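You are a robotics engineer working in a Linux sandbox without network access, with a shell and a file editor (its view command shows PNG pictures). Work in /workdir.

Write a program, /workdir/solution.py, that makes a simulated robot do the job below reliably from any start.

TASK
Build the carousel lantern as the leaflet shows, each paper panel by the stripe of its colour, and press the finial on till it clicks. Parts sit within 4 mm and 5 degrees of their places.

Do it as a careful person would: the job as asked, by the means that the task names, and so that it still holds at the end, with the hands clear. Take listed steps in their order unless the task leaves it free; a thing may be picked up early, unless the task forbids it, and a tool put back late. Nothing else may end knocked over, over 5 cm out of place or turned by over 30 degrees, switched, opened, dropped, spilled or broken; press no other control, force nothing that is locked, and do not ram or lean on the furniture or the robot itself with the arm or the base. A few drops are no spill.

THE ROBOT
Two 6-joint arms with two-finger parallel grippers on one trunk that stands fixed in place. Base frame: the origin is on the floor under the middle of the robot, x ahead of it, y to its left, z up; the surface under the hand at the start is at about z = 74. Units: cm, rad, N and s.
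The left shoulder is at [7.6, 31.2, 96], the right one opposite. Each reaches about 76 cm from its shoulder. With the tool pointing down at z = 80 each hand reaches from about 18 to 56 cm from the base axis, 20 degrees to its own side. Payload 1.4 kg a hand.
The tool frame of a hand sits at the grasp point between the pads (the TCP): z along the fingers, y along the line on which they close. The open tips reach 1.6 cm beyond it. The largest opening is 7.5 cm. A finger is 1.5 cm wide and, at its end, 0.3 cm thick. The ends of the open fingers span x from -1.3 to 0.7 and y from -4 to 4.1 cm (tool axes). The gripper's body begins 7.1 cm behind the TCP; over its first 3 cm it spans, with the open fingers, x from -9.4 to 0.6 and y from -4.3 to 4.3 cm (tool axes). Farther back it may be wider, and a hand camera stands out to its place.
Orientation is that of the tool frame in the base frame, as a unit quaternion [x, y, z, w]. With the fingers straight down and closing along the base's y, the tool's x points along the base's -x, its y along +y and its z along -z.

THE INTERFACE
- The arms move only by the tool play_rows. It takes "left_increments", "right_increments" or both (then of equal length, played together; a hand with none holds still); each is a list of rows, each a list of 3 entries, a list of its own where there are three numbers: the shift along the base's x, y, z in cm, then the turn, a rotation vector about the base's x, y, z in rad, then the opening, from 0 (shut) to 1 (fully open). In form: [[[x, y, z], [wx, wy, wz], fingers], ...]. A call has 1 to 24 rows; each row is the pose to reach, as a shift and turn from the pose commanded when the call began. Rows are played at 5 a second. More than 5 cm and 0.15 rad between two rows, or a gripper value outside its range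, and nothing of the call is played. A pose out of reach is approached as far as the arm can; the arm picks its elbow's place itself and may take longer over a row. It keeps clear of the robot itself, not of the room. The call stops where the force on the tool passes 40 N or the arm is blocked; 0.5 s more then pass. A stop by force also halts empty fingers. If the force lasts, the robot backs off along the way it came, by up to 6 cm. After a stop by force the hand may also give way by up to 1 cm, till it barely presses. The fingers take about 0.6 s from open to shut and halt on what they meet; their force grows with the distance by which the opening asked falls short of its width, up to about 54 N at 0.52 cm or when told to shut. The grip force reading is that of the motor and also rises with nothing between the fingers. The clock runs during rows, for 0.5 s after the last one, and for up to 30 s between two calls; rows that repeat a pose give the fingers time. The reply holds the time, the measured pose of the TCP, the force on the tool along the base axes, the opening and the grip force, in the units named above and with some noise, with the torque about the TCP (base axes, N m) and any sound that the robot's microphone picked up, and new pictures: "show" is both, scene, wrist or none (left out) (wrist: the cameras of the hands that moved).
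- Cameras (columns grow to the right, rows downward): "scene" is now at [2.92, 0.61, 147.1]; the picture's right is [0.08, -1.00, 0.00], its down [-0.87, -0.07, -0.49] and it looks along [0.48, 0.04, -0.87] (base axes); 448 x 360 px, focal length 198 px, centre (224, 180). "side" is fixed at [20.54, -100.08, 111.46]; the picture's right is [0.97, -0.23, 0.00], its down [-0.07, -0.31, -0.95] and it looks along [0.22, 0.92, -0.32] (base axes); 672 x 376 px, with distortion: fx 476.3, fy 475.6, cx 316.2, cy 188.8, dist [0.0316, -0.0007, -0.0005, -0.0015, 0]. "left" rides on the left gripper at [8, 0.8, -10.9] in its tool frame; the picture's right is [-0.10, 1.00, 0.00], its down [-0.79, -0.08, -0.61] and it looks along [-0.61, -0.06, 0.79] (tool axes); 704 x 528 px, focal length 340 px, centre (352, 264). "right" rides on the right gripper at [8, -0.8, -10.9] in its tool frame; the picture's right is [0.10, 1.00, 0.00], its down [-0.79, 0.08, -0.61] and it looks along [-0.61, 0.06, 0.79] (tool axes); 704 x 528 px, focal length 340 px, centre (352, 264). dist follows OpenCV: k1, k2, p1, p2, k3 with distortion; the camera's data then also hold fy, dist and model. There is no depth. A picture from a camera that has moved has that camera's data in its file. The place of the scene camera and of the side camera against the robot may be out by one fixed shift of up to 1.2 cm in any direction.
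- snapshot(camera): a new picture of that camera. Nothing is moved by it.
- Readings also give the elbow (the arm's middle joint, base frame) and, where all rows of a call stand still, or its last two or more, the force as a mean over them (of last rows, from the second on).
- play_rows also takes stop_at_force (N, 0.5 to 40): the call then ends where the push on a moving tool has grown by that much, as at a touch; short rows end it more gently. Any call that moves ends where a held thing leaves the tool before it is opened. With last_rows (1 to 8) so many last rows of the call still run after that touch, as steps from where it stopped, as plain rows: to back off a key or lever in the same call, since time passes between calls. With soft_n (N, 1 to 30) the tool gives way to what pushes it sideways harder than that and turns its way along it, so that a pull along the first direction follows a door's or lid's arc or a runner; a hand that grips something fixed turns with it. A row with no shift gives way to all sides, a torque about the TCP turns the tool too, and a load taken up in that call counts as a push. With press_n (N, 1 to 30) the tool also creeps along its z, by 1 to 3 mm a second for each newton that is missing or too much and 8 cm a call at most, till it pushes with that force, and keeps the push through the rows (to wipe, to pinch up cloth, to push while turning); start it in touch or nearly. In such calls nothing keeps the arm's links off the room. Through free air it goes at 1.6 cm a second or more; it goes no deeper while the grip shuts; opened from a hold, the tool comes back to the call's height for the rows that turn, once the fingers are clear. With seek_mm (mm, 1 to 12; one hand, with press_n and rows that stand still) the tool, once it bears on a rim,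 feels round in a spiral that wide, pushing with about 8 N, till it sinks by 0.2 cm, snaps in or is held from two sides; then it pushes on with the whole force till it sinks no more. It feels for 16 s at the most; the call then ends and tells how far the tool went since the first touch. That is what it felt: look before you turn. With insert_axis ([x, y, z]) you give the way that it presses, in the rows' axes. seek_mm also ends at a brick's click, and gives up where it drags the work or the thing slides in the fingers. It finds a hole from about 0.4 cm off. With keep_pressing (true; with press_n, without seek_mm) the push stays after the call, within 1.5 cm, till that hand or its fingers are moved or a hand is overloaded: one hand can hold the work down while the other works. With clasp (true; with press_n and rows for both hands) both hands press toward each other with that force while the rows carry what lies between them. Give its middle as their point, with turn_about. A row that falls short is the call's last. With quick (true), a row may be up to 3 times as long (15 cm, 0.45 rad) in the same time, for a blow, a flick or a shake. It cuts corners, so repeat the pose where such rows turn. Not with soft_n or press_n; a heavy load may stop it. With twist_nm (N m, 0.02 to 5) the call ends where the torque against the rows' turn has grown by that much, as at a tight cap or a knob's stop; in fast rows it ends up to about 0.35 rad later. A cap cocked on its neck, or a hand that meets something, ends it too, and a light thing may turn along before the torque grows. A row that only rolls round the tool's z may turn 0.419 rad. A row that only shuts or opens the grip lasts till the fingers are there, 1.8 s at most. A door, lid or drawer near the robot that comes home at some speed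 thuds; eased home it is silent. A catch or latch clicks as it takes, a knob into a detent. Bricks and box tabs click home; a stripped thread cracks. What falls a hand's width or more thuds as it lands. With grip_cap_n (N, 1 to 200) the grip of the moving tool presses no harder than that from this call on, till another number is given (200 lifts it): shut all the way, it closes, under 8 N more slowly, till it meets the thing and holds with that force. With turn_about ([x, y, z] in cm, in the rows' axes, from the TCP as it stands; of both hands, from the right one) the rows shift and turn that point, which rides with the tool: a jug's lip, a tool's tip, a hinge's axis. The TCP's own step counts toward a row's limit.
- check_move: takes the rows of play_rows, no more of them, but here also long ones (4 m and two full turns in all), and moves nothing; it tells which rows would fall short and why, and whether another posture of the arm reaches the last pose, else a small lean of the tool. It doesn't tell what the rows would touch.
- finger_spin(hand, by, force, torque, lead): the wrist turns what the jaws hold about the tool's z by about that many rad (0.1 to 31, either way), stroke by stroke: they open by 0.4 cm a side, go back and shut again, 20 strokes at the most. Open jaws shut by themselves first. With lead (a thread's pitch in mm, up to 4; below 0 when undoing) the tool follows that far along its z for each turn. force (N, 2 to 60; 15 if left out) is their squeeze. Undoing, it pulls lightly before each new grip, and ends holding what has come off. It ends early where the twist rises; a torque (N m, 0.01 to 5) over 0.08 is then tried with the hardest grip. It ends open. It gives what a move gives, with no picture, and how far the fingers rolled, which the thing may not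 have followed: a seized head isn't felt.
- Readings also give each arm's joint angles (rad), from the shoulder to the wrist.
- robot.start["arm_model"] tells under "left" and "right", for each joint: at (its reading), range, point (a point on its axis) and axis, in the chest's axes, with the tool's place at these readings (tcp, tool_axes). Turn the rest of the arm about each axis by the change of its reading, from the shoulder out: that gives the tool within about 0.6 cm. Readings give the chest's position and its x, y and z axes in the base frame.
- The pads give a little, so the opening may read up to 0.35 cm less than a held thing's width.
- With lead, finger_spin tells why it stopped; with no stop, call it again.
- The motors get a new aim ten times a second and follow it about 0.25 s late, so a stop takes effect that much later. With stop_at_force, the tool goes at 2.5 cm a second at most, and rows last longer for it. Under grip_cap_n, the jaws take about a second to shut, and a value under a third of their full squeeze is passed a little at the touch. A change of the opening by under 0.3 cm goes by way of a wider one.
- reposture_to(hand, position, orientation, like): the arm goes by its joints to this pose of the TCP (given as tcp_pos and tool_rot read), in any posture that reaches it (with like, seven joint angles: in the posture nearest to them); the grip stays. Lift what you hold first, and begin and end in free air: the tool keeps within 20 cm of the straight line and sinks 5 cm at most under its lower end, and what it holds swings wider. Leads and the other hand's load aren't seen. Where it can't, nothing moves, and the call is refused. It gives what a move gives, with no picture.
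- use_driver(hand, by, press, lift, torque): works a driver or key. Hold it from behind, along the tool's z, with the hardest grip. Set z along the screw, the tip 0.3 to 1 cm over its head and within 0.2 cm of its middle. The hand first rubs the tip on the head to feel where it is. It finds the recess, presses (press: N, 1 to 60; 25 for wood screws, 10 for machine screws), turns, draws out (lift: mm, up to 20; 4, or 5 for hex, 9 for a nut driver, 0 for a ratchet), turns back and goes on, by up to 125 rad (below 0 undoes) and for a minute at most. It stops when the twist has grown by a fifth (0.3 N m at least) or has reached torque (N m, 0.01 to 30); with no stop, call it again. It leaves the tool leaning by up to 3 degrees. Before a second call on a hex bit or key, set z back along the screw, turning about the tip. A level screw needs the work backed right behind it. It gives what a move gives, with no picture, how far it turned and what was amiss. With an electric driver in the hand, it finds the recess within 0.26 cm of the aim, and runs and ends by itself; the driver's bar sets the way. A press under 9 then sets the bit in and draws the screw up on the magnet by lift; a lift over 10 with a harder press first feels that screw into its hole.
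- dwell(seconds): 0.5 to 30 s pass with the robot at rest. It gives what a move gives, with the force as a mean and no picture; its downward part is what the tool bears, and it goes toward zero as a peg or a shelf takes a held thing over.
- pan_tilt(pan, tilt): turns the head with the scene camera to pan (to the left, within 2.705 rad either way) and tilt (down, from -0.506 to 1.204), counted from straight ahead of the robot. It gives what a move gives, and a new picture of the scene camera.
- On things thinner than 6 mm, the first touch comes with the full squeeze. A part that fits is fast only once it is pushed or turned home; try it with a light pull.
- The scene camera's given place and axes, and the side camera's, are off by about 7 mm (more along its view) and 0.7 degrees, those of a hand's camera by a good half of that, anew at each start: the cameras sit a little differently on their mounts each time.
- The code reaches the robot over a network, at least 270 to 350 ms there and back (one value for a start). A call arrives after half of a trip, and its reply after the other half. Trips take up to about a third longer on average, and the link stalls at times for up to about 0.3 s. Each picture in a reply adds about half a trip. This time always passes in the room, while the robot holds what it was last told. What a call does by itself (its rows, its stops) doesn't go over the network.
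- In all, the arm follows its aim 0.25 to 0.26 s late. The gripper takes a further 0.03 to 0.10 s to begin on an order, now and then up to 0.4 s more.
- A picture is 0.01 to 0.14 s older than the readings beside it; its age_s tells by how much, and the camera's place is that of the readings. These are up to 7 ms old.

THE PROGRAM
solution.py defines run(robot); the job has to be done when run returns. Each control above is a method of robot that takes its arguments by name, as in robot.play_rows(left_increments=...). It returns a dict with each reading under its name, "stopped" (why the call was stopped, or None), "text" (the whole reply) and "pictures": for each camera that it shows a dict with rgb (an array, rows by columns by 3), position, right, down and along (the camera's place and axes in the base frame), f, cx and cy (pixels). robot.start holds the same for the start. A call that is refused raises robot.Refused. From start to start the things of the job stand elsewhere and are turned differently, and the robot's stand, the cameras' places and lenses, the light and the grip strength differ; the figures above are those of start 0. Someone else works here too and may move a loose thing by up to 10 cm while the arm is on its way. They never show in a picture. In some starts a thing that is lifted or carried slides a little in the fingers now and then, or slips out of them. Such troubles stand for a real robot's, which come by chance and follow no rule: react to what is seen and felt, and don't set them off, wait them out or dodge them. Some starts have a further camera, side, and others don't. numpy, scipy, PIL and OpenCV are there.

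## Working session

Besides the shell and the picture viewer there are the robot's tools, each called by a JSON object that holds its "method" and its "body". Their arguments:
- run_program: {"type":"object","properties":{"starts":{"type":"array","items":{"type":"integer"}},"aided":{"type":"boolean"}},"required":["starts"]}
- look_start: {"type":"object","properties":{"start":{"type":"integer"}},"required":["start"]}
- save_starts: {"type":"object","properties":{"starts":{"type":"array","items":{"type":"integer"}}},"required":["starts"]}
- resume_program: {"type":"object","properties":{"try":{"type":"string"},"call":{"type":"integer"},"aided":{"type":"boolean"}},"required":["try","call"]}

Start 0 reads:
t: 0.0
left_tcp_pos: [25.68, 47.11, 96.58]
left_tool_rot: [-0.004, 1.0, 0.002, -0.002]
left_contact_force: [0.1, 0.1, 0.8]
left_wrist_torque: [0.01, -0.03, 0.01]
left_opening: 7.5
left_grasp_force: 0.1
left_joint angles: [-0.616, 0.093, 0.0, 1.787, 1.264, 1.576, -0.609]
left_elbow: [9.58, 32.73, 122.24]
right_tcp_pos: [31.51, -10.23, 96.94]
right_tool_rot: [-0.005, 1.0, 0.006, -0.001]
right_contact_force: [-0.7, 0.5, 0.5]
right_wrist_torque: [-0.01, -0.01, 0.0]
right_opening: 7.51
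right_grasp_force: 0.0
right_joint angles: [0.579, 0.33, 0.0, 1.482, 1.326, 1.559, 0.569]
right_elbow: [14.92, -23.96, 120.95]
chest position: [-0.03, -0.01, 95.99]
chest axes: [[1.0, 0.0, 0.0], [0.0, 1.0, 0.0], [0.0, 0.0, 1.0]]
head pan, tilt: [0.08, 1.063]
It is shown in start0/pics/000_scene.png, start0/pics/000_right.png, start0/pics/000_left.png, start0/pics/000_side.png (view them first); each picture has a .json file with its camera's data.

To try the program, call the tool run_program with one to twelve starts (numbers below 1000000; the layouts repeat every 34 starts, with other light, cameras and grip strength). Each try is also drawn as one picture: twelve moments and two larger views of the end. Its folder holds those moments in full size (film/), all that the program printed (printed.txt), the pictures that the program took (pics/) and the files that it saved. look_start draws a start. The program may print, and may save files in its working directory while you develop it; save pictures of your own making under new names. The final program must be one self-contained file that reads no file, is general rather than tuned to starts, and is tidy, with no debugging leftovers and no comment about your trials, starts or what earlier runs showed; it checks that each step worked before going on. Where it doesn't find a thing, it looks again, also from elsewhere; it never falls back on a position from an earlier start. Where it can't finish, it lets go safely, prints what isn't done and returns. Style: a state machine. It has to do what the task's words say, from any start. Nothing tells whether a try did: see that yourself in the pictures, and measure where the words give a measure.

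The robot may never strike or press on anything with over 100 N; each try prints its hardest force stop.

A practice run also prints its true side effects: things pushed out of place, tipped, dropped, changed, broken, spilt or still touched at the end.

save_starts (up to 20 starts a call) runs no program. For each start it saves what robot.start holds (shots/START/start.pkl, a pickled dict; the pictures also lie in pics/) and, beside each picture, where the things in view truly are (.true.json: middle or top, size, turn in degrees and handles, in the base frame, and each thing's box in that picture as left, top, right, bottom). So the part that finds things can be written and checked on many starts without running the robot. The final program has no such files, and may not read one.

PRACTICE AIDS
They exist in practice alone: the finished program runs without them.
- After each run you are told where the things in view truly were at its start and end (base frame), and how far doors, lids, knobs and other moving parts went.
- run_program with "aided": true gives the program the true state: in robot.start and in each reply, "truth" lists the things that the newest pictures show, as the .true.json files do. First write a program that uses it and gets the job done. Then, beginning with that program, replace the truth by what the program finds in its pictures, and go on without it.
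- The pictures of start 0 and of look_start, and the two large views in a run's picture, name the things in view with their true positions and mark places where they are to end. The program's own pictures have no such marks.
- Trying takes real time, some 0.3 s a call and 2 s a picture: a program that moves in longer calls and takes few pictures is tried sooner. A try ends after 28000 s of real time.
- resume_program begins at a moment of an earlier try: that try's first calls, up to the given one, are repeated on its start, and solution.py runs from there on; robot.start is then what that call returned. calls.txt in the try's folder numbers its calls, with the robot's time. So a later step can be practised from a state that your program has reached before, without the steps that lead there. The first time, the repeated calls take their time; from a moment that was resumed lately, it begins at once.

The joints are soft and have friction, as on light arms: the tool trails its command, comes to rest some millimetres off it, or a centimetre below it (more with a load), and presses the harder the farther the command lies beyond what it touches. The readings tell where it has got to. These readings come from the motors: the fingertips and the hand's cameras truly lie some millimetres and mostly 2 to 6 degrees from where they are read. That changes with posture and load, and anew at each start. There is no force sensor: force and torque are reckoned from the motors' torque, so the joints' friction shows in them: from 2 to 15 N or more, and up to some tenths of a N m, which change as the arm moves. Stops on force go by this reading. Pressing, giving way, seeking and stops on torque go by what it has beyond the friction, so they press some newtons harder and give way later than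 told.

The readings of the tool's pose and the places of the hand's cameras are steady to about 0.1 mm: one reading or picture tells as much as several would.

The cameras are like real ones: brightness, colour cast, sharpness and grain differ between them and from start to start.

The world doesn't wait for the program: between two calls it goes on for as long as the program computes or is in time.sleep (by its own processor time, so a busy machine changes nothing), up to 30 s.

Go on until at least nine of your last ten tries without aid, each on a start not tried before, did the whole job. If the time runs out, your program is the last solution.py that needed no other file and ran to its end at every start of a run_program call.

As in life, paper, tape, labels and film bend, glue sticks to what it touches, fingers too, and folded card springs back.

```bash
cd /workdir; ls -laR . | head -50; cat start0/pics/*.json; nproc; free -g; python3 -V
```

```text
.:
total 16
drwxr-xr-x  4 agent agent 4096 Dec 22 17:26 .
drwxr-xr-x 22 root  root  4096 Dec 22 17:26 ..
drwxr-xr-x  2 agent agent 4096 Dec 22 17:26 pics
drwxr-xr-x  3 agent agent 4096 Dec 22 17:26 start0

./pics:
total 8
drwxr-xr-x 2 agent agent 4096 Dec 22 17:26 .
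drwxr-xr-x 4 agent agent 4096 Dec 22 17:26 ..

./start0:
total 12
drwxr-xr-x 3 agent agent 4096 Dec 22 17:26 .
drwxr-xr-x 4 agent agent 4096 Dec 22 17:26 ..
drwxr-xr-x 2 agent agent 4096 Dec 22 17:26 pics

./start0/pics:
total 1584
drwxr-xr-x 2 agent agent   4096 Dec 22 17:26 .
drwxr-xr-x 3 agent agent   4096 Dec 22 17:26 ..
-rw-r--r-- 1 agent agent    196 Jan  1  1970 000_left.json
-rw-r--r-- 1 agent agent 467065 Jan  1  1970 000_left.png
-rw-r--r-- 1 agent agent    197 Jan  1  1970 000_right.json
-rw-r--r-- 1 agent agent 501009 Jan  1  1970 000_right.png
-rw-r--r-- 1 agent agent    193 Jan  1  1970 000_scene.json
-rw-r--r-- 1 agent agent 249324 Jan  1  1970 000_scene.png
-rw-r--r-- 1 agent agent    276 Jan  1  1970 000_side.json
-rw-r--r-- 1 agent agent 370028 Jan  1  1970 000_side.png
{"position": [17.73, 47.88, 107.57], "right": [0.0894, 0.996, 0.0025], "down": [0.7902, -0.0724, 0.6085], "along": [0.6063, -0.0525, -0.7935], "f": 340.0, "cx": 352.0, "cy": 264.0, "age_s": 0.051}{"position": [23.57, -11.23, 107.85], "right": [-0.1075, 0.9941, 0.0123], "down": [0.7879, 0.0777, 0.6109], "along": [0.6063, 0.0754, -0.7916], "f": 340.0, "cx": 352.0, "cy": 264.0, "age_s": 0.046}{"position": [2.92, 0.61, 147.1], "right": [0.0806, -0.9967, 0.0], "down": [-0.8708, -0.0704, -0.4865], "along": [0.4849, 0.0392, -0.8737], "f": 197.8, "cx": 224.0, "cy": 180.0, "age_s": 0.037}{"position": [20.54, -100.08, 111.46], "right": [0.9736, -0.2282, 0.0], "down": [-0.0733, -0.3128, -0.947], "along": [0.2161, 0.922, -0.3213], "f": 476.3, "cx": 316.2, "cy": 188.8, "fy": 475.6, "dist": [0.0316, -0.0007, -0.0005, -0.0015, 0], "model": "radial", "age_s": 0.048}2
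               total        used        free      shared  buff/cache   available
Mem:               3           0           3           0           0           3
Swap:              0           0           0
Python 3.13.15
```

View /workdir/start0/pics/000_scene.png

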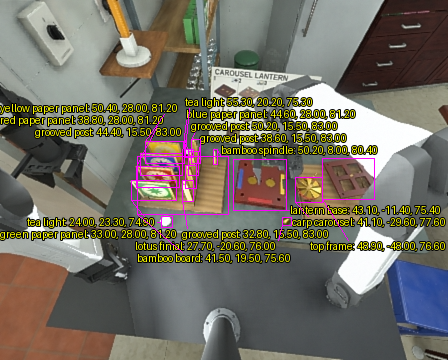

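View /workdir/start0/pics/000_right.png

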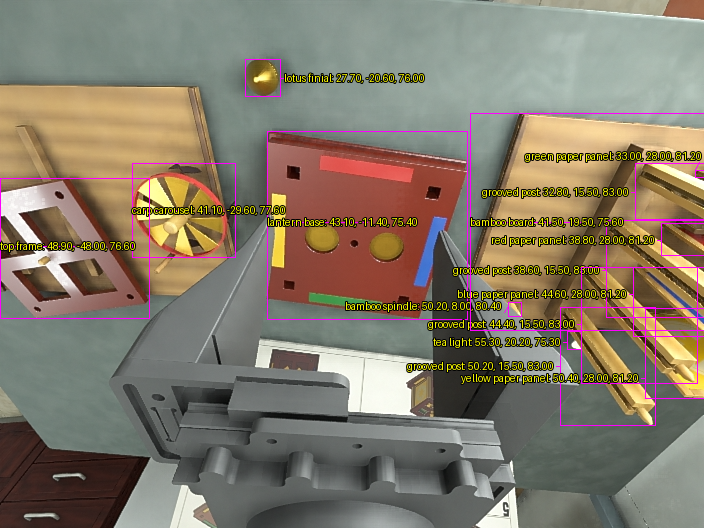

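View /workdir/start0/pics/000_left.png

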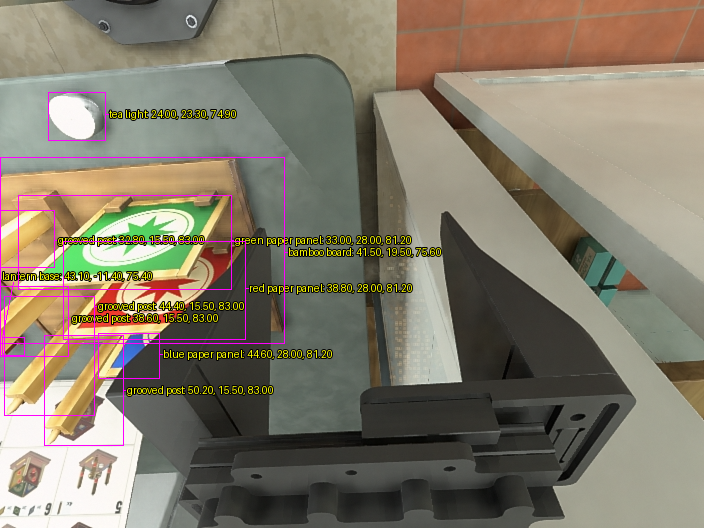

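View /workdir/start0/pics/000_side.png

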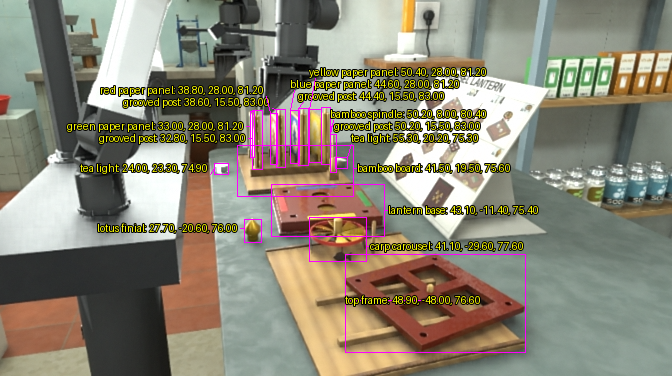

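{"method": "save_starts", "body": {"starts": [0,1,2,3,4,5,6,7,8,9,10,11,12,13,14,15,16,17,18,19]}}

```text
shots/0: start.pkl, pics/000_scene.true.json, pics/000_right.true.json, pics/000_left.true.json, pics/000_side.true.json
shots/1: start.pkl, pics/000_scene.true.json, pics/000_right.true.json, pics/000_left.true.json, pics/000_side.true.json
shots/2: start.pkl, pics/000_scene.true.json, pics/000_right.true.json, pics/000_left.true.json, pics/000_side.true.json
shots/3: start.pkl, pics/000_scene.true.json, pics/000_right.true.json, pics/000_left.true.json, pics/000_side.true.json
shots/4: start.pkl, pics/000_scene.true.json, pics/000_right.true.json, pics/000_left.true.json, pics/000_side.true.json
shots/5: start.pkl, pics/000_scene.true.json, pics/000_right.true.json, pics/000_left.true.json, pics/000_side.true.json
shots/6: start.pkl, pics/000_scene.true.json, pics/000_right.true.json, pics/000_left.true.json, pics/000_side.true.json
shots/7: start.pkl, pics/000_scene.true.json, pics/000_right.true.json, pics/000_left.true.json, pics/000_side.true.json
shots/8: start.pkl, pics/000_scene.true.json, pics/000_right.true.json, pics/000_left.true.json, pics/000_side.true.json
shots/9: start.pkl, pics/000_scene.true.json, pics/000_right.true.json, pics/000_left.true.json, pics/000_side.true.json
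shots/10: start.pkl, pics/000_scene.true.json, pics/000_right.true.json, pics/000_left.true.json, pics/000_side.true.json
shots/11: start.pkl, pics/000_scene.true.json, pics/000_right.true.json, pics/000_left.true.json, pics/000_side.true.json
shots/12: start.pkl, pics/000_scene.true.json, pics/000_right.true.json, pics/000_left.true.json, pics/000_side.true.json
shots/13: start.pkl, pics/000_scene.true.json, pics/000_right.true.json, pics/000_left.true.json, pics/000_side.true.json
shots/14: start.pkl, pics/000_scene.true.json, pics/000_right.true.json, pics/000_left.true.json, pics/000_side.true.json
shots/15: start.pkl, pics/000_scene.true.json, pics/000_right.true.json, pics/000_left.true.json, pics/000_side.true.json
shots/16: start.pkl, pics/000_scene.true.json, pics/000_right.true.json, pics/000_left.true.json, pics/000_side.true.json
shots/17: start.pkl, pics/000_scene.true.json, pics/000_right.true.json, pics/000_left.true.json, pics/000_side.true.json
shots/18: start.pkl, pics/000_scene.true.json, pics/000_right.true.json, pics/000_left.true.json, pics/000_side.true.json
shots/19: start.pkl, pics/000_scene.true.json, pics/000_right.true.json, pics/000_left.true.json, pics/000_side.true.json
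```

{"method": "save_starts", "body": {"starts": [20,21,22,23,24,25,26,27,28,29,30,31,32,33]}}

```text
shots/20: start.pkl, pics/000_scene.true.json, pics/000_right.true.json, pics/000_left.true.json, pics/000_side.true.json
shots/21: start.pkl, pics/000_scene.true.json, pics/000_right.true.json, pics/000_left.true.json, pics/000_side.true.json
shots/22: start.pkl, pics/000_scene.true.json, pics/000_right.true.json, pics/000_left.true.json, pics/000_side.true.json
shots/23: start.pkl, pics/000_scene.true.json, pics/000_right.true.json, pics/000_left.true.json, pics/000_side.true.json
shots/24: start.pkl, pics/000_scene.true.json, pics/000_right.true.json, pics/000_left.true.json, pics/000_side.true.json
shots/25: start.pkl, pics/000_scene.true.json, pics/000_right.true.json, pics/000_left.true.json, pics/000_side.true.json
shots/26: start.pkl, pics/000_scene.true.json, pics/000_right.true.json, pics/000_left.true.json, pics/000_side.true.json
shots/27: start.pkl, pics/000_scene.true.json, pics/000_right.true.json, pics/000_left.true.json, pics/000_side.true.json
shots/28: start.pkl, pics/000_scene.true.json, pics/000_right.true.json, pics/000_left.true.json, pics/000_side.true.json
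shots/29: start.pkl, pics/000_scene.true.json, pics/000_right.true.json, pics/000_left.true.json, pics/000_side.true.json
shots/30: start.pkl, pics/000_scene.true.json, pics/000_right.true.json, pics/000_left.true.json, pics/000_side.true.json
shots/31: start.pkl, pics/000_scene.true.json, pics/000_right.true.json, pics/000_left.true.json, pics/000_side.true.json
shots/32: start.pkl, pics/000_scene.true.json, pics/000_right.true.json, pics/000_left.true.json, pics/000_side.true.json
shots/33: start.pkl, pics/000_scene.true.json, pics/000_right.true.json, pics/000_left.true.json, pics/000_side.true.json
```

```bash
cd /workdir; ls -R shots/0; cat shots/0/pics/000_scene.true.json; echo; python3 -c "
import pickle
s=pickle.load(open('shots/0/start.pkl','rb'))
for k,v in s.items():
    if k=='pictures':
        for c,p in v.items(): print(c,{a:(b if a!='rgb' else b.shape) for a,b in p.items()})
    else: print(k,':',v)
"; pip list 2>/dev/null
```

```text
shots/0:
pics
start.pkl

shots/0/pics:
000_left.json
000_left.png
000_left.true.json
000_right.json
000_right.png
000_right.true.json
000_scene.json
000_scene.png
000_scene.true.json
000_side.json
000_side.png
000_side.true.json
{"time_s": 0.0, "things": [{"name": "lantern base", "centre": [43.1, -11.4, 75.4], "size": [20.0, 20.0, 2.8], "yaw": -94.0, "tilt": 0, "foot_top_z": [74.0, 76.8], "box": [233, 159, 286, 210]}, {"name": "grooved post", "centre": [32.8, 15.5, 83.0], "size": [1.8, 1.8, 16.3], "yaw": -90.0, "tilt": 0, "foot_top_z": [74.9, 91.2], "box": [182, 180, 193, 201]}, {"name": "grooved post", "centre": [38.6, 15.5, 83.0], "size": [1.8, 1.8, 16.3], "yaw": -90.0, "tilt": 0, "foot_top_z": [74.9, 91.2], "box": [185, 165, 196, 188]}, {"name": "grooved post", "centre": [44.4, 15.5, 83.0], "size": [1.8, 1.8, 16.3], "yaw":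 -90.0, "tilt": 0, "foot_top_z": [74.9, 91.2], "box": [188, 151, 198, 175]}, {"name": "grooved post", "centre": [50.2, 15.5, 83.0], "size": [1.8, 1.8, 16.3], "yaw": -90.0, "tilt": 0, "foot_top_z": [74.9, 91.2], "box": [191, 139, 200, 163]}, {"name": "green paper panel", "centre": [33.0, 28.0, 81.2], "size": [13.1, 0.4, 12.8], "yaw": -90.0, "tilt": 1, "foot_top_z": [74.8, 87.6], "box": [131, 180, 176, 200]}, {"name": "red paper panel", "centre": [38.8, 28.0, 81.2], "size": [13.1, 0.4, 12.8], "yaw": -90.0, "tilt": 1, "foot_top_z": [74.8, 87.6], "box": [136, 166, 179, 187]}, {"name": "blue paper panel", "centre": [44.6, 28.0, 81.2], "size": [13.1, 0.4, 12.8], "yaw": -90.0, "tilt": 1, "foot_top_z": [74.8, 87.6], "box": [140, 153, 182, 175]}, {"name": "yellow paper panel", "centre": [50.4, 28.0, 81.2], "size": [13.1, 0.4, 12.8], "yaw": -90.0, "tilt": 1, "foot_top_z": [74.8, 87.6], "box": [145, 141, 184, 163]}, {"name": "tea light", "centre": [55.3, 20.2, 75.3], "size": [3.6, 3.6, 1.8], "yaw": -96.0, "tilt": 17, "foot_top_z": [73.9, 76.8], "box": [185, 149, 193, 157]}, {"name": "tea light", "centre": [24.0, 23.3, 74.9], "size": [3.6, 3.6, 1.8], "yaw": 148.0, "tilt": 0, "foot_top_z": [74.0, 75.8], "box": [161, 216, 172, 227]}, {"name": "bamboo spindle", "centre": [50.2, 8.0, 80.4], "size": [1.6, 1.6, 11.1], "yaw": -90.0, "tilt": 0, "foot_top_z": [74.9, 86.0], "box": [213, 149, 217, 164]}, {"name": "carp carousel", "centre": [41.1, -29.6, 77.6], "size": [9.4, 9.4, 5.7], "yaw": -97.0, "tilt": 0, "foot_top_z": [74.8, 80.5], "box": [295, 177, 322, 202]}, {"name": "top frame", "centre": [48.9, -48.0, 76.6], "size": [16.8, 16.8, 1.8], "yaw": 105.0, "tilt": 0, "foot_top_z": [75.7, 77.5], "box": [322, 158, 374, 199]}, {"name": "lotus finial", "centre": [27.7, -20.6, 76.0], "size": [2.8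, 2.8, 4.0], "yaw": 179.0, "tilt": 0, "foot_top_z": [74.0, 78.0], "box": [282, 217, 291, 225]}, {"name": "bamboo board", "centre": [41.5, 19.5, 75.6], "size": [33.0, 25.0, 3.3], "yaw": -90.0, "tilt": 0, "foot_top_z": [74.0, 77.3], "box": [137, 156, 228, 214]}]}
stopped : None
text : t: 0.0
left_tcp_pos: [25.68, 47.11, 96.58]
left_tool_rot: [-0.004, 1.0, 0.002, -0.002]
left_contact_force: [0.1, 0.1, 0.8]
left_wrist_torque: [0.01, -0.03, 0.01]
left_opening: 7.5
left_grasp_force: 0.1
left_joint angles: [-0.616, 0.093, 0.0, 1.787, 1.264, 1.576, -0.609]
left_elbow: [9.58, 32.73, 122.24]
right_tcp_pos: [31.51, -10.23, 96.94]
right_tool_rot: [-0.005, 1.0, 0.006, -0.001]
right_contact_force: [-0.7, 0.5, 0.5]
right_wrist_torque: [-0.01, -0.01, 0.0]
right_opening: 7.51
right_grasp_force: 0.0
right_joint angles: [0.579, 0.33, 0.0, 1.482, 1.326, 1.559, 0.569]
right_elbow: [14.92, -23.96, 120.95]
chest position: [-0.03, -0.01, 95.99]
chest axes: [[1.0, 0.0, 0.0], [0.0, 1.0, 0.0], [0.0, 0.0, 1.0]]
head pan, tilt: [0.08, 1.063]
t : 0.0
left_tcp_pos : [25.68, 47.11, 96.58]
left_tool_rot : [-0.004, 1.0, 0.002, -0.002]
left_contact_force : [0.1, 0.1, 0.8]
left_wrist_torque : [0.01, -0.03, 0.01]
left_opening : 7.5
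left_grasp_force : 0.1
left_joint angles : [-0.616, 0.093, 0.0, 1.787, 1.264, 1.576, -0.609]
left_elbow : [9.58, 32.73, 122.24]
right_tcp_pos : [31.51, -10.23, 96.94]
right_tool_rot : [-0.005, 1.0, 0.006, -0.001]
right_contact_force : [-0.7, 0.5, 0.5]
right_wrist_torque : [-0.01, -0.01, 0.0]
right_opening : 7.51
right_grasp_force : 0.0
right_joint angles : [0.579, 0.33, 0.0, 1.482, 1.326, 1.559, 0.569]
right_elbow : [14.92, -23.96, 120.95]
chest position : [-0.03, -0.01, 95.99]
chest axes : [[1.0, 0.0, 0.0], [0.0, 1.0, 0.0], [0.0, 0.0, 1.0]]
head pan, tilt : [0.08, 1.063]
scene {'position': array([  2.92,   0.61, 147.1 ]), 'right': array([ 0.0806, -0.9967,  0.    ]), 'down': array([-0.8708, -0.0704, -0.4865]), 'along': array([ 0.4849,  0.0392, -0.8737]), 'f': 197.8, 'cx': 224.0, 'cy': 180.0, 'age_s': 0.037, 'rgb': (360, 448, 3)}
right {'position': array([ 23.57, -11.23, 107.85]), 'right': array([-0.1075,  0.9941,  0.0123]), 'down': array([0.7879, 0.0777, 0.6109]), 'along': array([ 0.6063,  0.0754, -0.7916]), 'f': 340.0, 'cx': 352.0, 'cy': 264.0, 'age_s': 0.046, 'rgb': (528, 704, 3)}
left {'position': array([ 17.73,  47.88, 107.57]), 'right': array([0.0894, 0.996 , 0.0025]), 'down': array([ 0.7902, -0.0724,  0.6085]), 'along': array([ 0.6063, -0.0525, -0.7935]), 'f': 340.0, 'cx': 352.0, 'cy': 264.0, 'age_s': 0.051, 'rgb': (528, 704, 3)}
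side {'position': array([  20.54, -100.08,  111.46]), 'right': array([ 0.9736, -0.2282,  0.    ]), 'down': array([-0.0733, -0.3128, -0.947 ]), 'along': array([ 0.2161,  0.922 , -0.3213]), 'f': 476.3, 'cx': 316.2, 'cy': 188.8, 'fy': 475.6, 'dist': array([ 0.0316, -0.0007, -0.0005, -0.0015,  0.    ]), 'model': 'radial', 'age_s': 0.048, 'rgb': (376, 672, 3)}
arm_model : {'left': {'at': [-0.61645, 0.09163, 0.0, 1.78704, 1.26414, 1.57533, -0.60842], 'range': [[-2.58309, 3.01942], [-1.53589, 2.05949], [0.0, 0.0], [0.03491, 3.05433], [-1.53589, 1.53589], [0.03491, 3.10669], [-2.05949, 2.05949]], 'point': [[6.0, 30.0, -4.09], [7.63, 31.15, 0.0], [7.63, 31.15, 0.0], [9.6, 32.55, 26.29], [30.14, 47.1, 24.58], [33.35, 49.38, 17.18], [30.12, 47.11, 13.65]], 'axis': [[0.0, 0.0, -1.0], [-0.5782, 0.8159, 0.0], [0.0, 0.0, 0.0], [-0.5782, 0.8159, 0.0], [-0.5782, 0.8159, 0.0], [0.8159, 0.5782, -0.0013], [0.0036, -0.0029, 1.0]], 'slides': [False, False, False, False, False, False, False], 'tcp': [25.67, 47.11, 0.57], 'tool_axes': [[-1.0, -0.0081, 0.0036], [-0.0081, 1.0, 0.0029], [-0.0036, 0.0029, -1.0]]}, 'right': {'at': [0.57945, 0.33039, 0.0, 1.48109, 1.32558, 1.5591, 0.56898], 'range': [[-2.58309, 3.01942], [-1.53589, 2.05949], [0.0, 0.0], [0.03491, 3.05433], [-1.53589, 1.53589], [0.03491, 3.10669], [-2.05949, 2.05949]], 'point': [[6.0, -30.0, -4.09], [7.67, -28.9, 0.0], [7.67, -28.9, 0.0], [14.84, -24.21, 24.97], [35.95, -10.4, 24.96], [39.28, -8.22, 17.58], [35.97, -10.34, 14.03]], 'axis': [[0.0, 0.0, 1.0], [-0.5475, 0.8368, 0.0], [0.0, 0.0, 0.0], [-0.5475, 0.8368, 0.0], [-0.5475, 0.8368, 0.0], [-0.8368, -0.5475, -0.0045], [-0.0027, 0.0123, -0.9999]], 'slides': [False, False, False, False, False, False, False], 'tcp': [31.53, -10.23, 0.94], 'tool_axes': [[-0.9999, -0.0104, 0.0026], [-0.0104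, 0.9999, 0.0123], [-0.0027, 0.0123, -0.9999]]}}
```

```bash
cd /workdir; python3 -c "
import pkgutil
print([m.name for m in pkgutil.iter_modules() if 'site-packages' in str(m.module_finder)])
import cv2,numpy,scipy;print(cv2.__version__,numpy.__version__,scipy.__version__)
"; which gcc g++ cc; mkdir -p v; python3 -c "
import cv2,numpy as np
ims=[cv2.imread(f'shots/{i}/pics/000_scene.png') for i in range(12)]
print([i.shape for i in ims])
ims=[cv2.resize(i,(448,360)) for i in ims]
cv2.imwrite('v/a.png',np.vstack([np.hstack(ims[r*4:r*4+4]) for r in range(3)]))
im=cv2.imread('shots/0/pics/000_side.png')
cv2.imwrite('v/b.png',cv2.resize(im[40:376,180:620],None,fx=3,fy=3,interpolation=cv2.INTER_CUBIC))
"
```

```text
['OpenGL', 'PIL', 'absl', 'etils', 'fsspec', 'glfw', 'importlib_resources', 'mujoco', 'numpy', 'scipy', 'typing_extensions', 'zipp']
4.12.0 2.3.5 1.16.1
[(360, 448, 3), (360, 448, 3), (360, 448, 3), (360, 448, 3), (360, 448, 3), (360, 448, 3), (360, 448, 3), (360, 448, 3), (360, 448, 3), (360, 448, 3), (360, 448, 3), (360, 448, 3)]which: no gcc in (/usr/local/sbin:/usr/local/bin:/usr/sbin:/usr/bin:/sbin:/bin)
which: no g++ in (/usr/local/sbin:/usr/local/bin:/usr/sbin:/usr/bin:/sbin:/bin)
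which: no cc in (/usr/local/sbin:/usr/local/bin:/usr/sbin:/usr/bin:/sbin:/bin)
```

View /workdir/v/a.png

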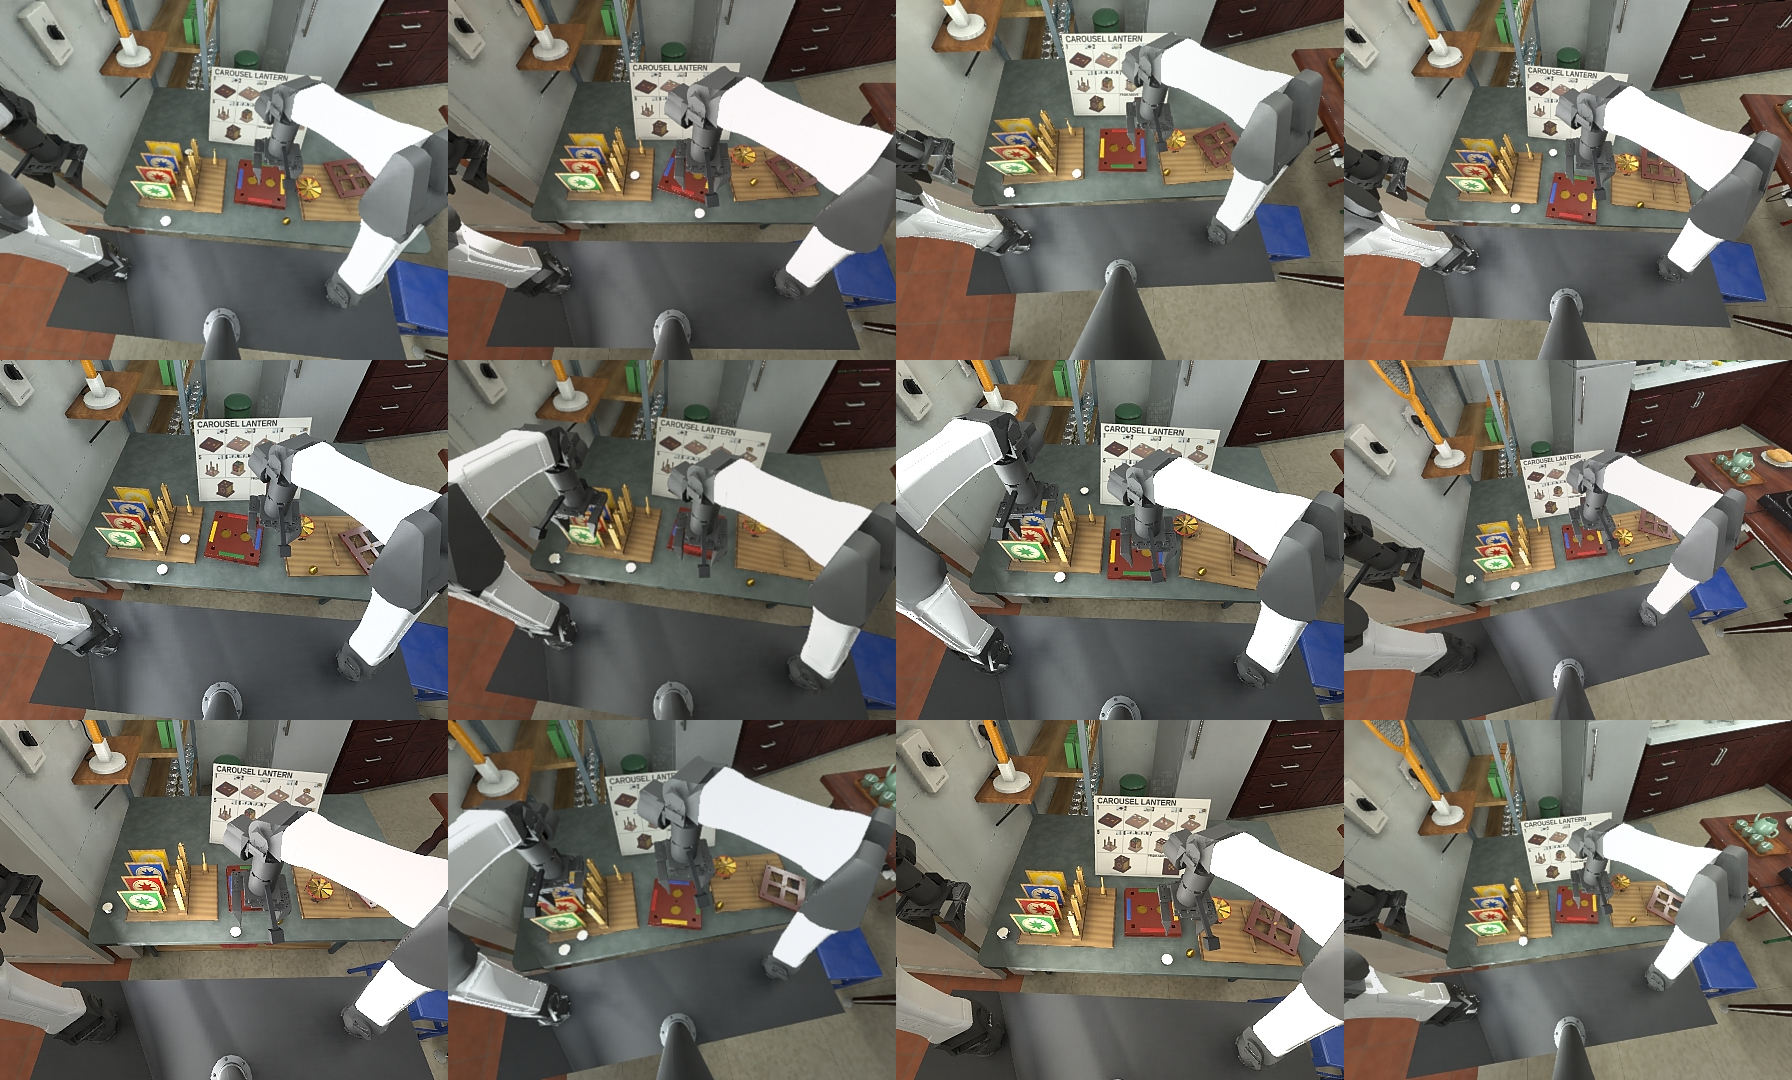

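View /workdir/v/b.png

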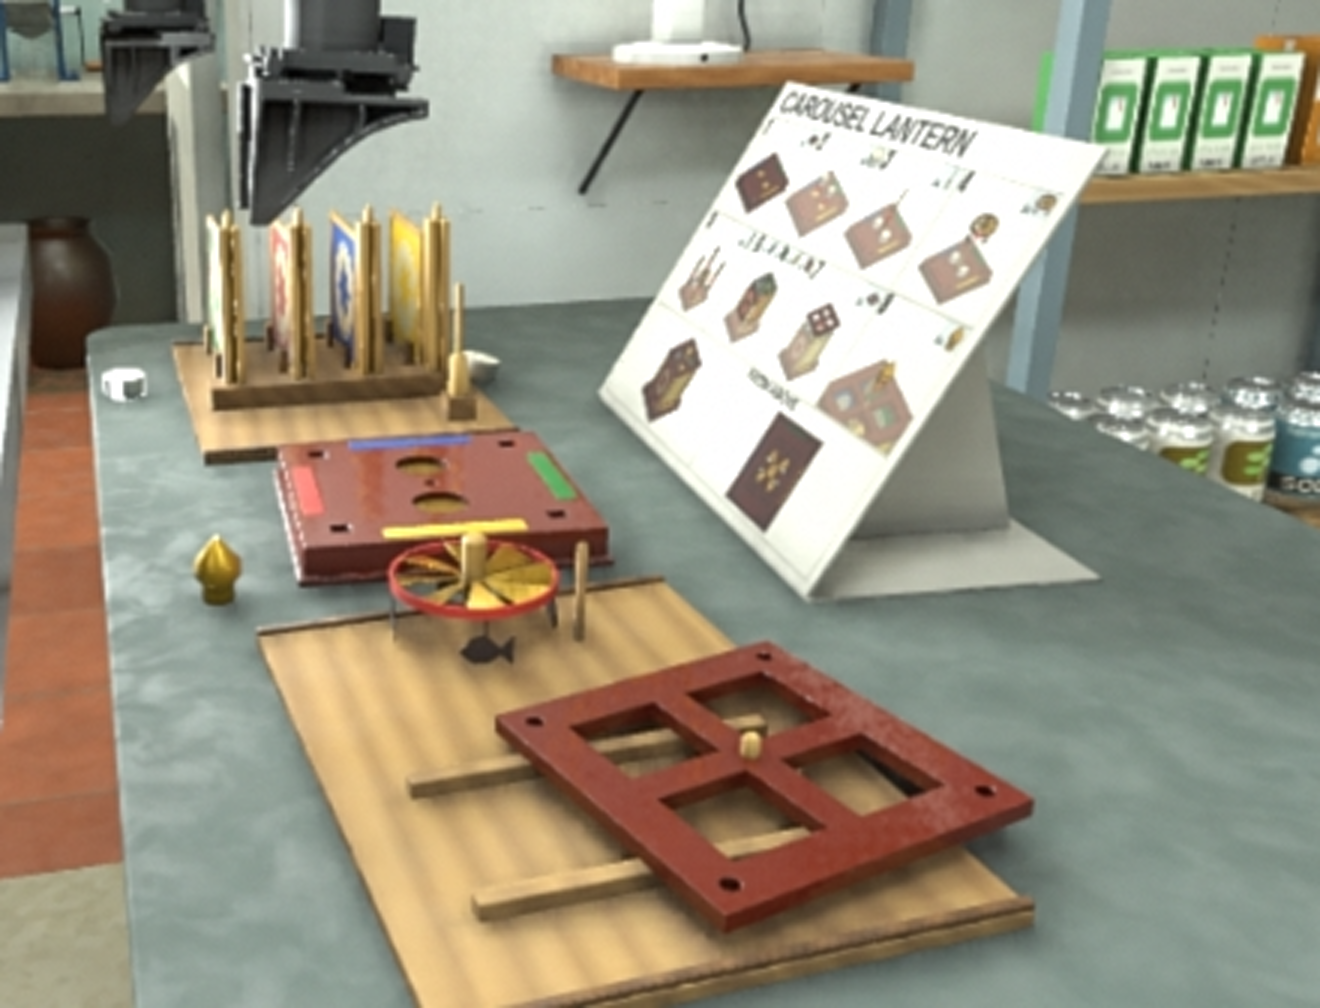

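```bash
cd /workdir; cat > tt.py <<'E'
import json,glob,pickle
def things(s):
    out={}
    for c in ['scene','right','left','side']:
        try: d=json.load(open(f'shots/{s}/pics/000_{c}.true.json'))
        except: continue
        for t in d['things']:
            out[(t['name'],tuple(t['centre']))]=t
    return list(out.values())
if __name__=='__main__':
  for s in range(34):
    T=things(s)
    st=pickle.load(open(f'shots/{s}/start.pkl','rb'))
    def f(n): return ' '.join('(%.0f,%.0f,%.1f y%.0f t%d)'%(*t['centre'],t['yaw'],t['tilt']) for t in T if t['name']==n)
    print(s,'base',f('lantern base'),'board',f('bamboo board'),'tea',f('tea light'),'car',f('carp carousel'),'top',f('top frame'),'fin',f('lotus finial'), len(T))
  print(set(t['name'] for s in range(34) for t in things(s)))
E
python3 tt.py
```

```text
0 base (43,-11,75.4 y-94 t0) board (42,20,75.6 y-90 t0) tea (55,20,75.3 y-96 t17) (24,23,74.9 y148 t0) car (41,-30,77.6 y-97 t0) top (49,-48,76.6 y105 t0) fin (28,-21,76.0 y179 t0) 16
1 base (45,-6,75.4 y-109 t0) board (46,24,75.6 y-90 t0) tea (44,15,75.7 y-159 t0) (29,-10,74.9 y-17 t0) car (51,-28,79.9 y-85 t0) top (47,-49,76.6 y116 t0) fin (41,-31,76.8 y-107 t0) 16
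2 base (42,-3,75.4 y87 t0) board (39,-34,77.3 y-87 t0) tea (32,16,75.7 y-178 t0) (25,42,74.9 y26 t0) car (43,-24,79.9 y-87 t0) top (43,-44,76.6 y24 t0) fin (31,-20,76.8 y-103 t0) 16
3 base (32,-2,75.4 y-97 t0) board (42,30,75.6 y-90 t0) tea (26,21,74.9 y74 t0) (54,8,74.9 y-52 t0) car (46,-24,79.9 y-94 t0) top (49,-40,76.6 y82 t0) fin (29,-28,76.8 y-28 t0) 16
4 base (46,-0,75.4 y84 t0) board (46,-35,77.3 y-84 t0) tea (43,18,75.7 y139 t0) (30,24,74.9 y36 t0) car (49,-24,79.9 y-84 t0) top (45,-49,76.3 y-154 t5) fin (34,-28,76.8 y170 t0) 16
5 base (49,-3,75.4 y-97 t0) board (46,30,75.6 y-90 t0) tea (30,48,74.9 y85 t0) (31,20,74.9 y162 t0) car (53,-24,79.9 y-93 t0) top (55,-47,76.5 y-32 t5) fin (31,-22,76.0 y147 t0) 16
6 base (42,-4,75.4 y90 t0) board (46,24,75.6 y-90 t0) tea (32,22,74.9 y-57 t0) (72,18,74.9 y37 t0) car (54,-23,77.2 y-157 t7) top (47,-50,76.6 y-23 t5) fin (35,-26,76.8 y-35 t0) 16
7 base (46,-18,75.4 y-93 t0) board (46,14,75.6 y-90 t0) tea (29,17,74.9 y35 t0) (36,36,74.9 y-140 t0) car (43,-38,77.6 y7 t0) top (49,-59,76.6 y-31 t0) fin (30,-37,76.0 y-77 t0) 16
8 base (52,-10,75.4 y-88 t0) board (52,20,75.6 y-90 t0) tea (44,43,74.9 y114 t0) (34,-3,74.9 y118 t0) car (50,-34,77.6 y-29 t0) top (53,-55,76.6 y27 t5) fin (38,-18,76.0 y-40 t0) 16
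9 base (36,-8,75.4 y164 t0) board (42,24,75.6 y-90 t0) tea (25,34,74.9 y56 t0) (29,28,75.7 y-178 t0) car (46,-29,79.9 y-94 t0) top (34,-50,76.6 y-123 t5) fin (31,-23,76.8 y-32 t0) 16
10 base (48,-10,75.4 y-88 t0) board (46,20,75.6 y-90 t0) tea (30,-15,74.9 y60 t0) (38,41,74.9 y47 t0) car (48,-33,79.9 y-91 t0) top (44,-54,76.6 y149 t0) fin (33,-22,76.0 y-114 t0) 16
11 base (43,-10,75.4 y-99 t0) board (40,-42,77.3 y-95 t0) tea (28,16,75.4 y176 t21) (57,20,74.9 y-56 t0) car (52,-34,77.6 y-95 t5) top (36,-53,76.6 y49 t5) fin (31,-34,76.8 y-18 t0) 16
12 base (40,-2,75.4 y93 t0) board (46,30,75.6 y-90 t0) tea (30,20,74.9 y89 t0) (31,31,74.9 y-29 t0) car (52,-23,79.9 y-86 t0) top (52,-42,76.6 y42 t0) fin (37,-27,76.8 y-175 t0) 16
13 base (45,-3,75.4 y-103 t0) board (52,30,75.6 y-90 t0) tea (47,19,75.7 y81 t0) (66,4,74.9 y177 t0) car (56,-24,79.9 y-88 t0) top (51,-48,76.4 y29 t5) fin (47,-27,76.8 y-159 t0) 16
14 base (50,-2,75.4 y97 t0) board (47,30,75.6 y-94 t0) tea (61,36,75.6 y166 t27) (34,6,74.9 y-109 t0) car (49,-22,79.9 y-88 t0) top (52,-47,76.4 y28 t5) fin (35,-20,76.8 y-130 t0) 16
15 base (50,-6,75.4 y-89 t0) board (47,-39,77.3 y-91 t0) tea (32,-10,74.9 y-6 t0) (31,13,74.9 y-48 t0) car (56,-27,77.8 y-102 t6) top (46,-48,76.6 y174 t0) fin (39,-20,76.0 y-96 t0) 16
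16 base (34,3,75.4 y88 t0) board (42,-28,77.3 y-90 t0) tea (26,18,74.9 y-171 t0) (25,30,74.9 y151 t0) car (51,-9,77.2 y-2 t6) top (37,-36,76.6 y98 t0) fin (33,-21,76.8 y-32 t0) 16
17 base (40,-12,75.4 y-166 t0) board (46,-42,77.3 y-89 t0) tea (56,-15,74.9 y-69 t0) (30,13,74.9 y-37 t0) car (50,-32,79.9 y-89 t0) top (38,-49,76.6 y-24 t0) fin (36,-31,76.8 y-111 t0) 16
18 base (49,-8,75.4 y-99 t0) board (45,-39,77.3 y-90 t0) tea (30,8,74.9 y-93 t0) (33,-15,74.9 y-178 t0) car (44,-28,77.6 y-28 t0) top (45,-50,76.6 y1 t0) fin (28,-26,75.4 y90 t90) 16
19 base (41,-14,75.4 y177 t0) board (46,20,75.6 y-78 t0) tea (33,17,75.4 y-146 t18) (64,15,74.9 y138 t0) car (50,-35,79.9 y-95 t0) top (49,-58,76.4 y7 t5) fin (35,-35,76.8 y-153 t0) 16
20 base (44,-14,75.4 y-94 t0) board (42,-44,77.3 y-90 t0) tea (25,-18,74.9 y158 t0) (25,26,74.9 y104 t0) car (46,-33,79.9 y-90 t0) top (39,-54,76.6 y47 t0) fin (25,-30,76.0 y112 t0) 16
21 base (33,-2,75.4 y-70 t0) board (36,30,75.6 y-90 t0) tea (20,31,74.9 y-17 t0) (60,42,74.9 y102 t0) car (43,-23,79.9 y-90 t0) top (37,-49,76.2 y-157 t5) fin (21,-20,76.0 y112 t0) 16
22 base (49,-5,75.4 y-85 t0) board (44,-36,77.3 y-86 t0) tea (30,19,74.9 y161 t0) (74,38,74.9 y-114 t0) car (53,-24,77.8 y-14 t2) top (51,-50,76.3 y-97 t5) fin (44,-22,76.8 y-79 t0) 16
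23 base (42,-0,75.4 y-81 t0) board (42,30,75.6 y-90 t0) tea (24,-12,74.9 y-176 t0) (26,21,74.9 y-111 t0) car (44,-23,79.9 y-85 t0) top (41,-46,76.5 y-118 t5) fin (30,-13,75.4 y-9 t90) 16
24 base (53,-17,75.4 y-106 t0) board (52,14,75.6 y-90 t0) tea (70,20,74.9 y-95 t0) (46,37,74.9 y123 t0) car (47,-42,77.6 y-168 t0) top (46,-62,76.5 y-144 t5) fin (38,-39,76.8 y-111 t0) 16
25 base (44,-8,75.4 y-84 t0) board (42,24,75.6 y-90 t0) tea (22,26,74.9 y-25 t0) (24,12,74.9 y-39 t0) car (44,-28,79.9 y-94 t0) top (37,-50,76.5 y52 t5) fin (34,-24,76.8 y-50 t0) 16
26 base (48,-4,75.4 y-92 t0) board (50,-34,77.3 y-90 t0) tea (36,13,74.9 y-127 t0) (71,28,74.9 y-5 t0) car (54,-23,79.9 y-90 t0) top (53,-47,76.5 y-40 t5) fin (43,-30,76.8 y-21 t0) 16
27 base (33,-10,75.4 y-178 t0) board (42,20,75.6 y-90 t0) tea (32,40,74.9 y127 t0) (60,16,74.9 y176 t0) car (41,-32,77.8 y147 t3) top (49,-55,76.6 y174 t5) fin (26,-25,76.0 y-1 t0) 16
28 base (45,-12,75.4 y92 t0) board (46,20,75.6 y-93 t0) tea (33,27,75.6 y6 t27) (30,-20,74.9 y-39 t0) car (47,-32,79.9 y-80 t0) top (39,-52,76.6 y-163 t0) fin (32,-31,76.8 y-108 t0) 16
29 base (47,-16,75.4 y-96 t0) board (46,14,75.6 y-90 t0) tea (62,15,74.9 y-132 t0) (39,2,75.7 y-150 t0) car (51,-38,79.9 y-86 t0) top (50,-58,76.6 y2 t0) fin (31,-23,76.0 y-7 t0) 16
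30 base (55,-3,75.4 y-100 t0) board (48,-34,77.3 y-96 t0) tea (36,-3,74.9 y-36 t0) (36,18,74.9 y-57 t0) car (53,-24,79.9 y-96 t0) top (44,-40,76.6 y77 t0) fin (44,-19,76.8 y-55 t0) 16
31 base (49,-7,75.4 y88 t0) board (47,-38,77.3 y-91 t0) tea (33,-2,74.9 y6 t0) (30,30,74.9 y-171 t0) car (52,-28,79.9 y-91 t0) top (53,-51,76.5 y-92 t5) fin (31,-18,76.0 y-120 t0) 16
32 base (42,-10,75.4 y-88 t0) board (42,20,75.6 y-90 t0) tea (37,9,75.7 y-102 t0) (25,28,74.9 y55 t0) car (43,-31,77.6 y136 t0) top (39,-51,76.6 y145 t0) fin (26,-21,76.0 y80 t0) 16
33 base (44,-6,75.4 y-81 t0) board (46,24,75.6 y-90 t0) tea (66,24,74.9 y-58 t0) (28,16,74.9 y146 t0) car (46,-26,77.8 y-40 t2) top (42,-45,76.6 y81 t0) fin (30,-31,76.0 y-146 t0) 16
{'green paper panel', 'bamboo board', 'bamboo spindle', 'red paper panel', 'lantern base', 'grooved post', 'carp carousel', 'top frame', 'yellow paper panel', 'tea light', 'blue paper panel', 'lotus finial'}
```

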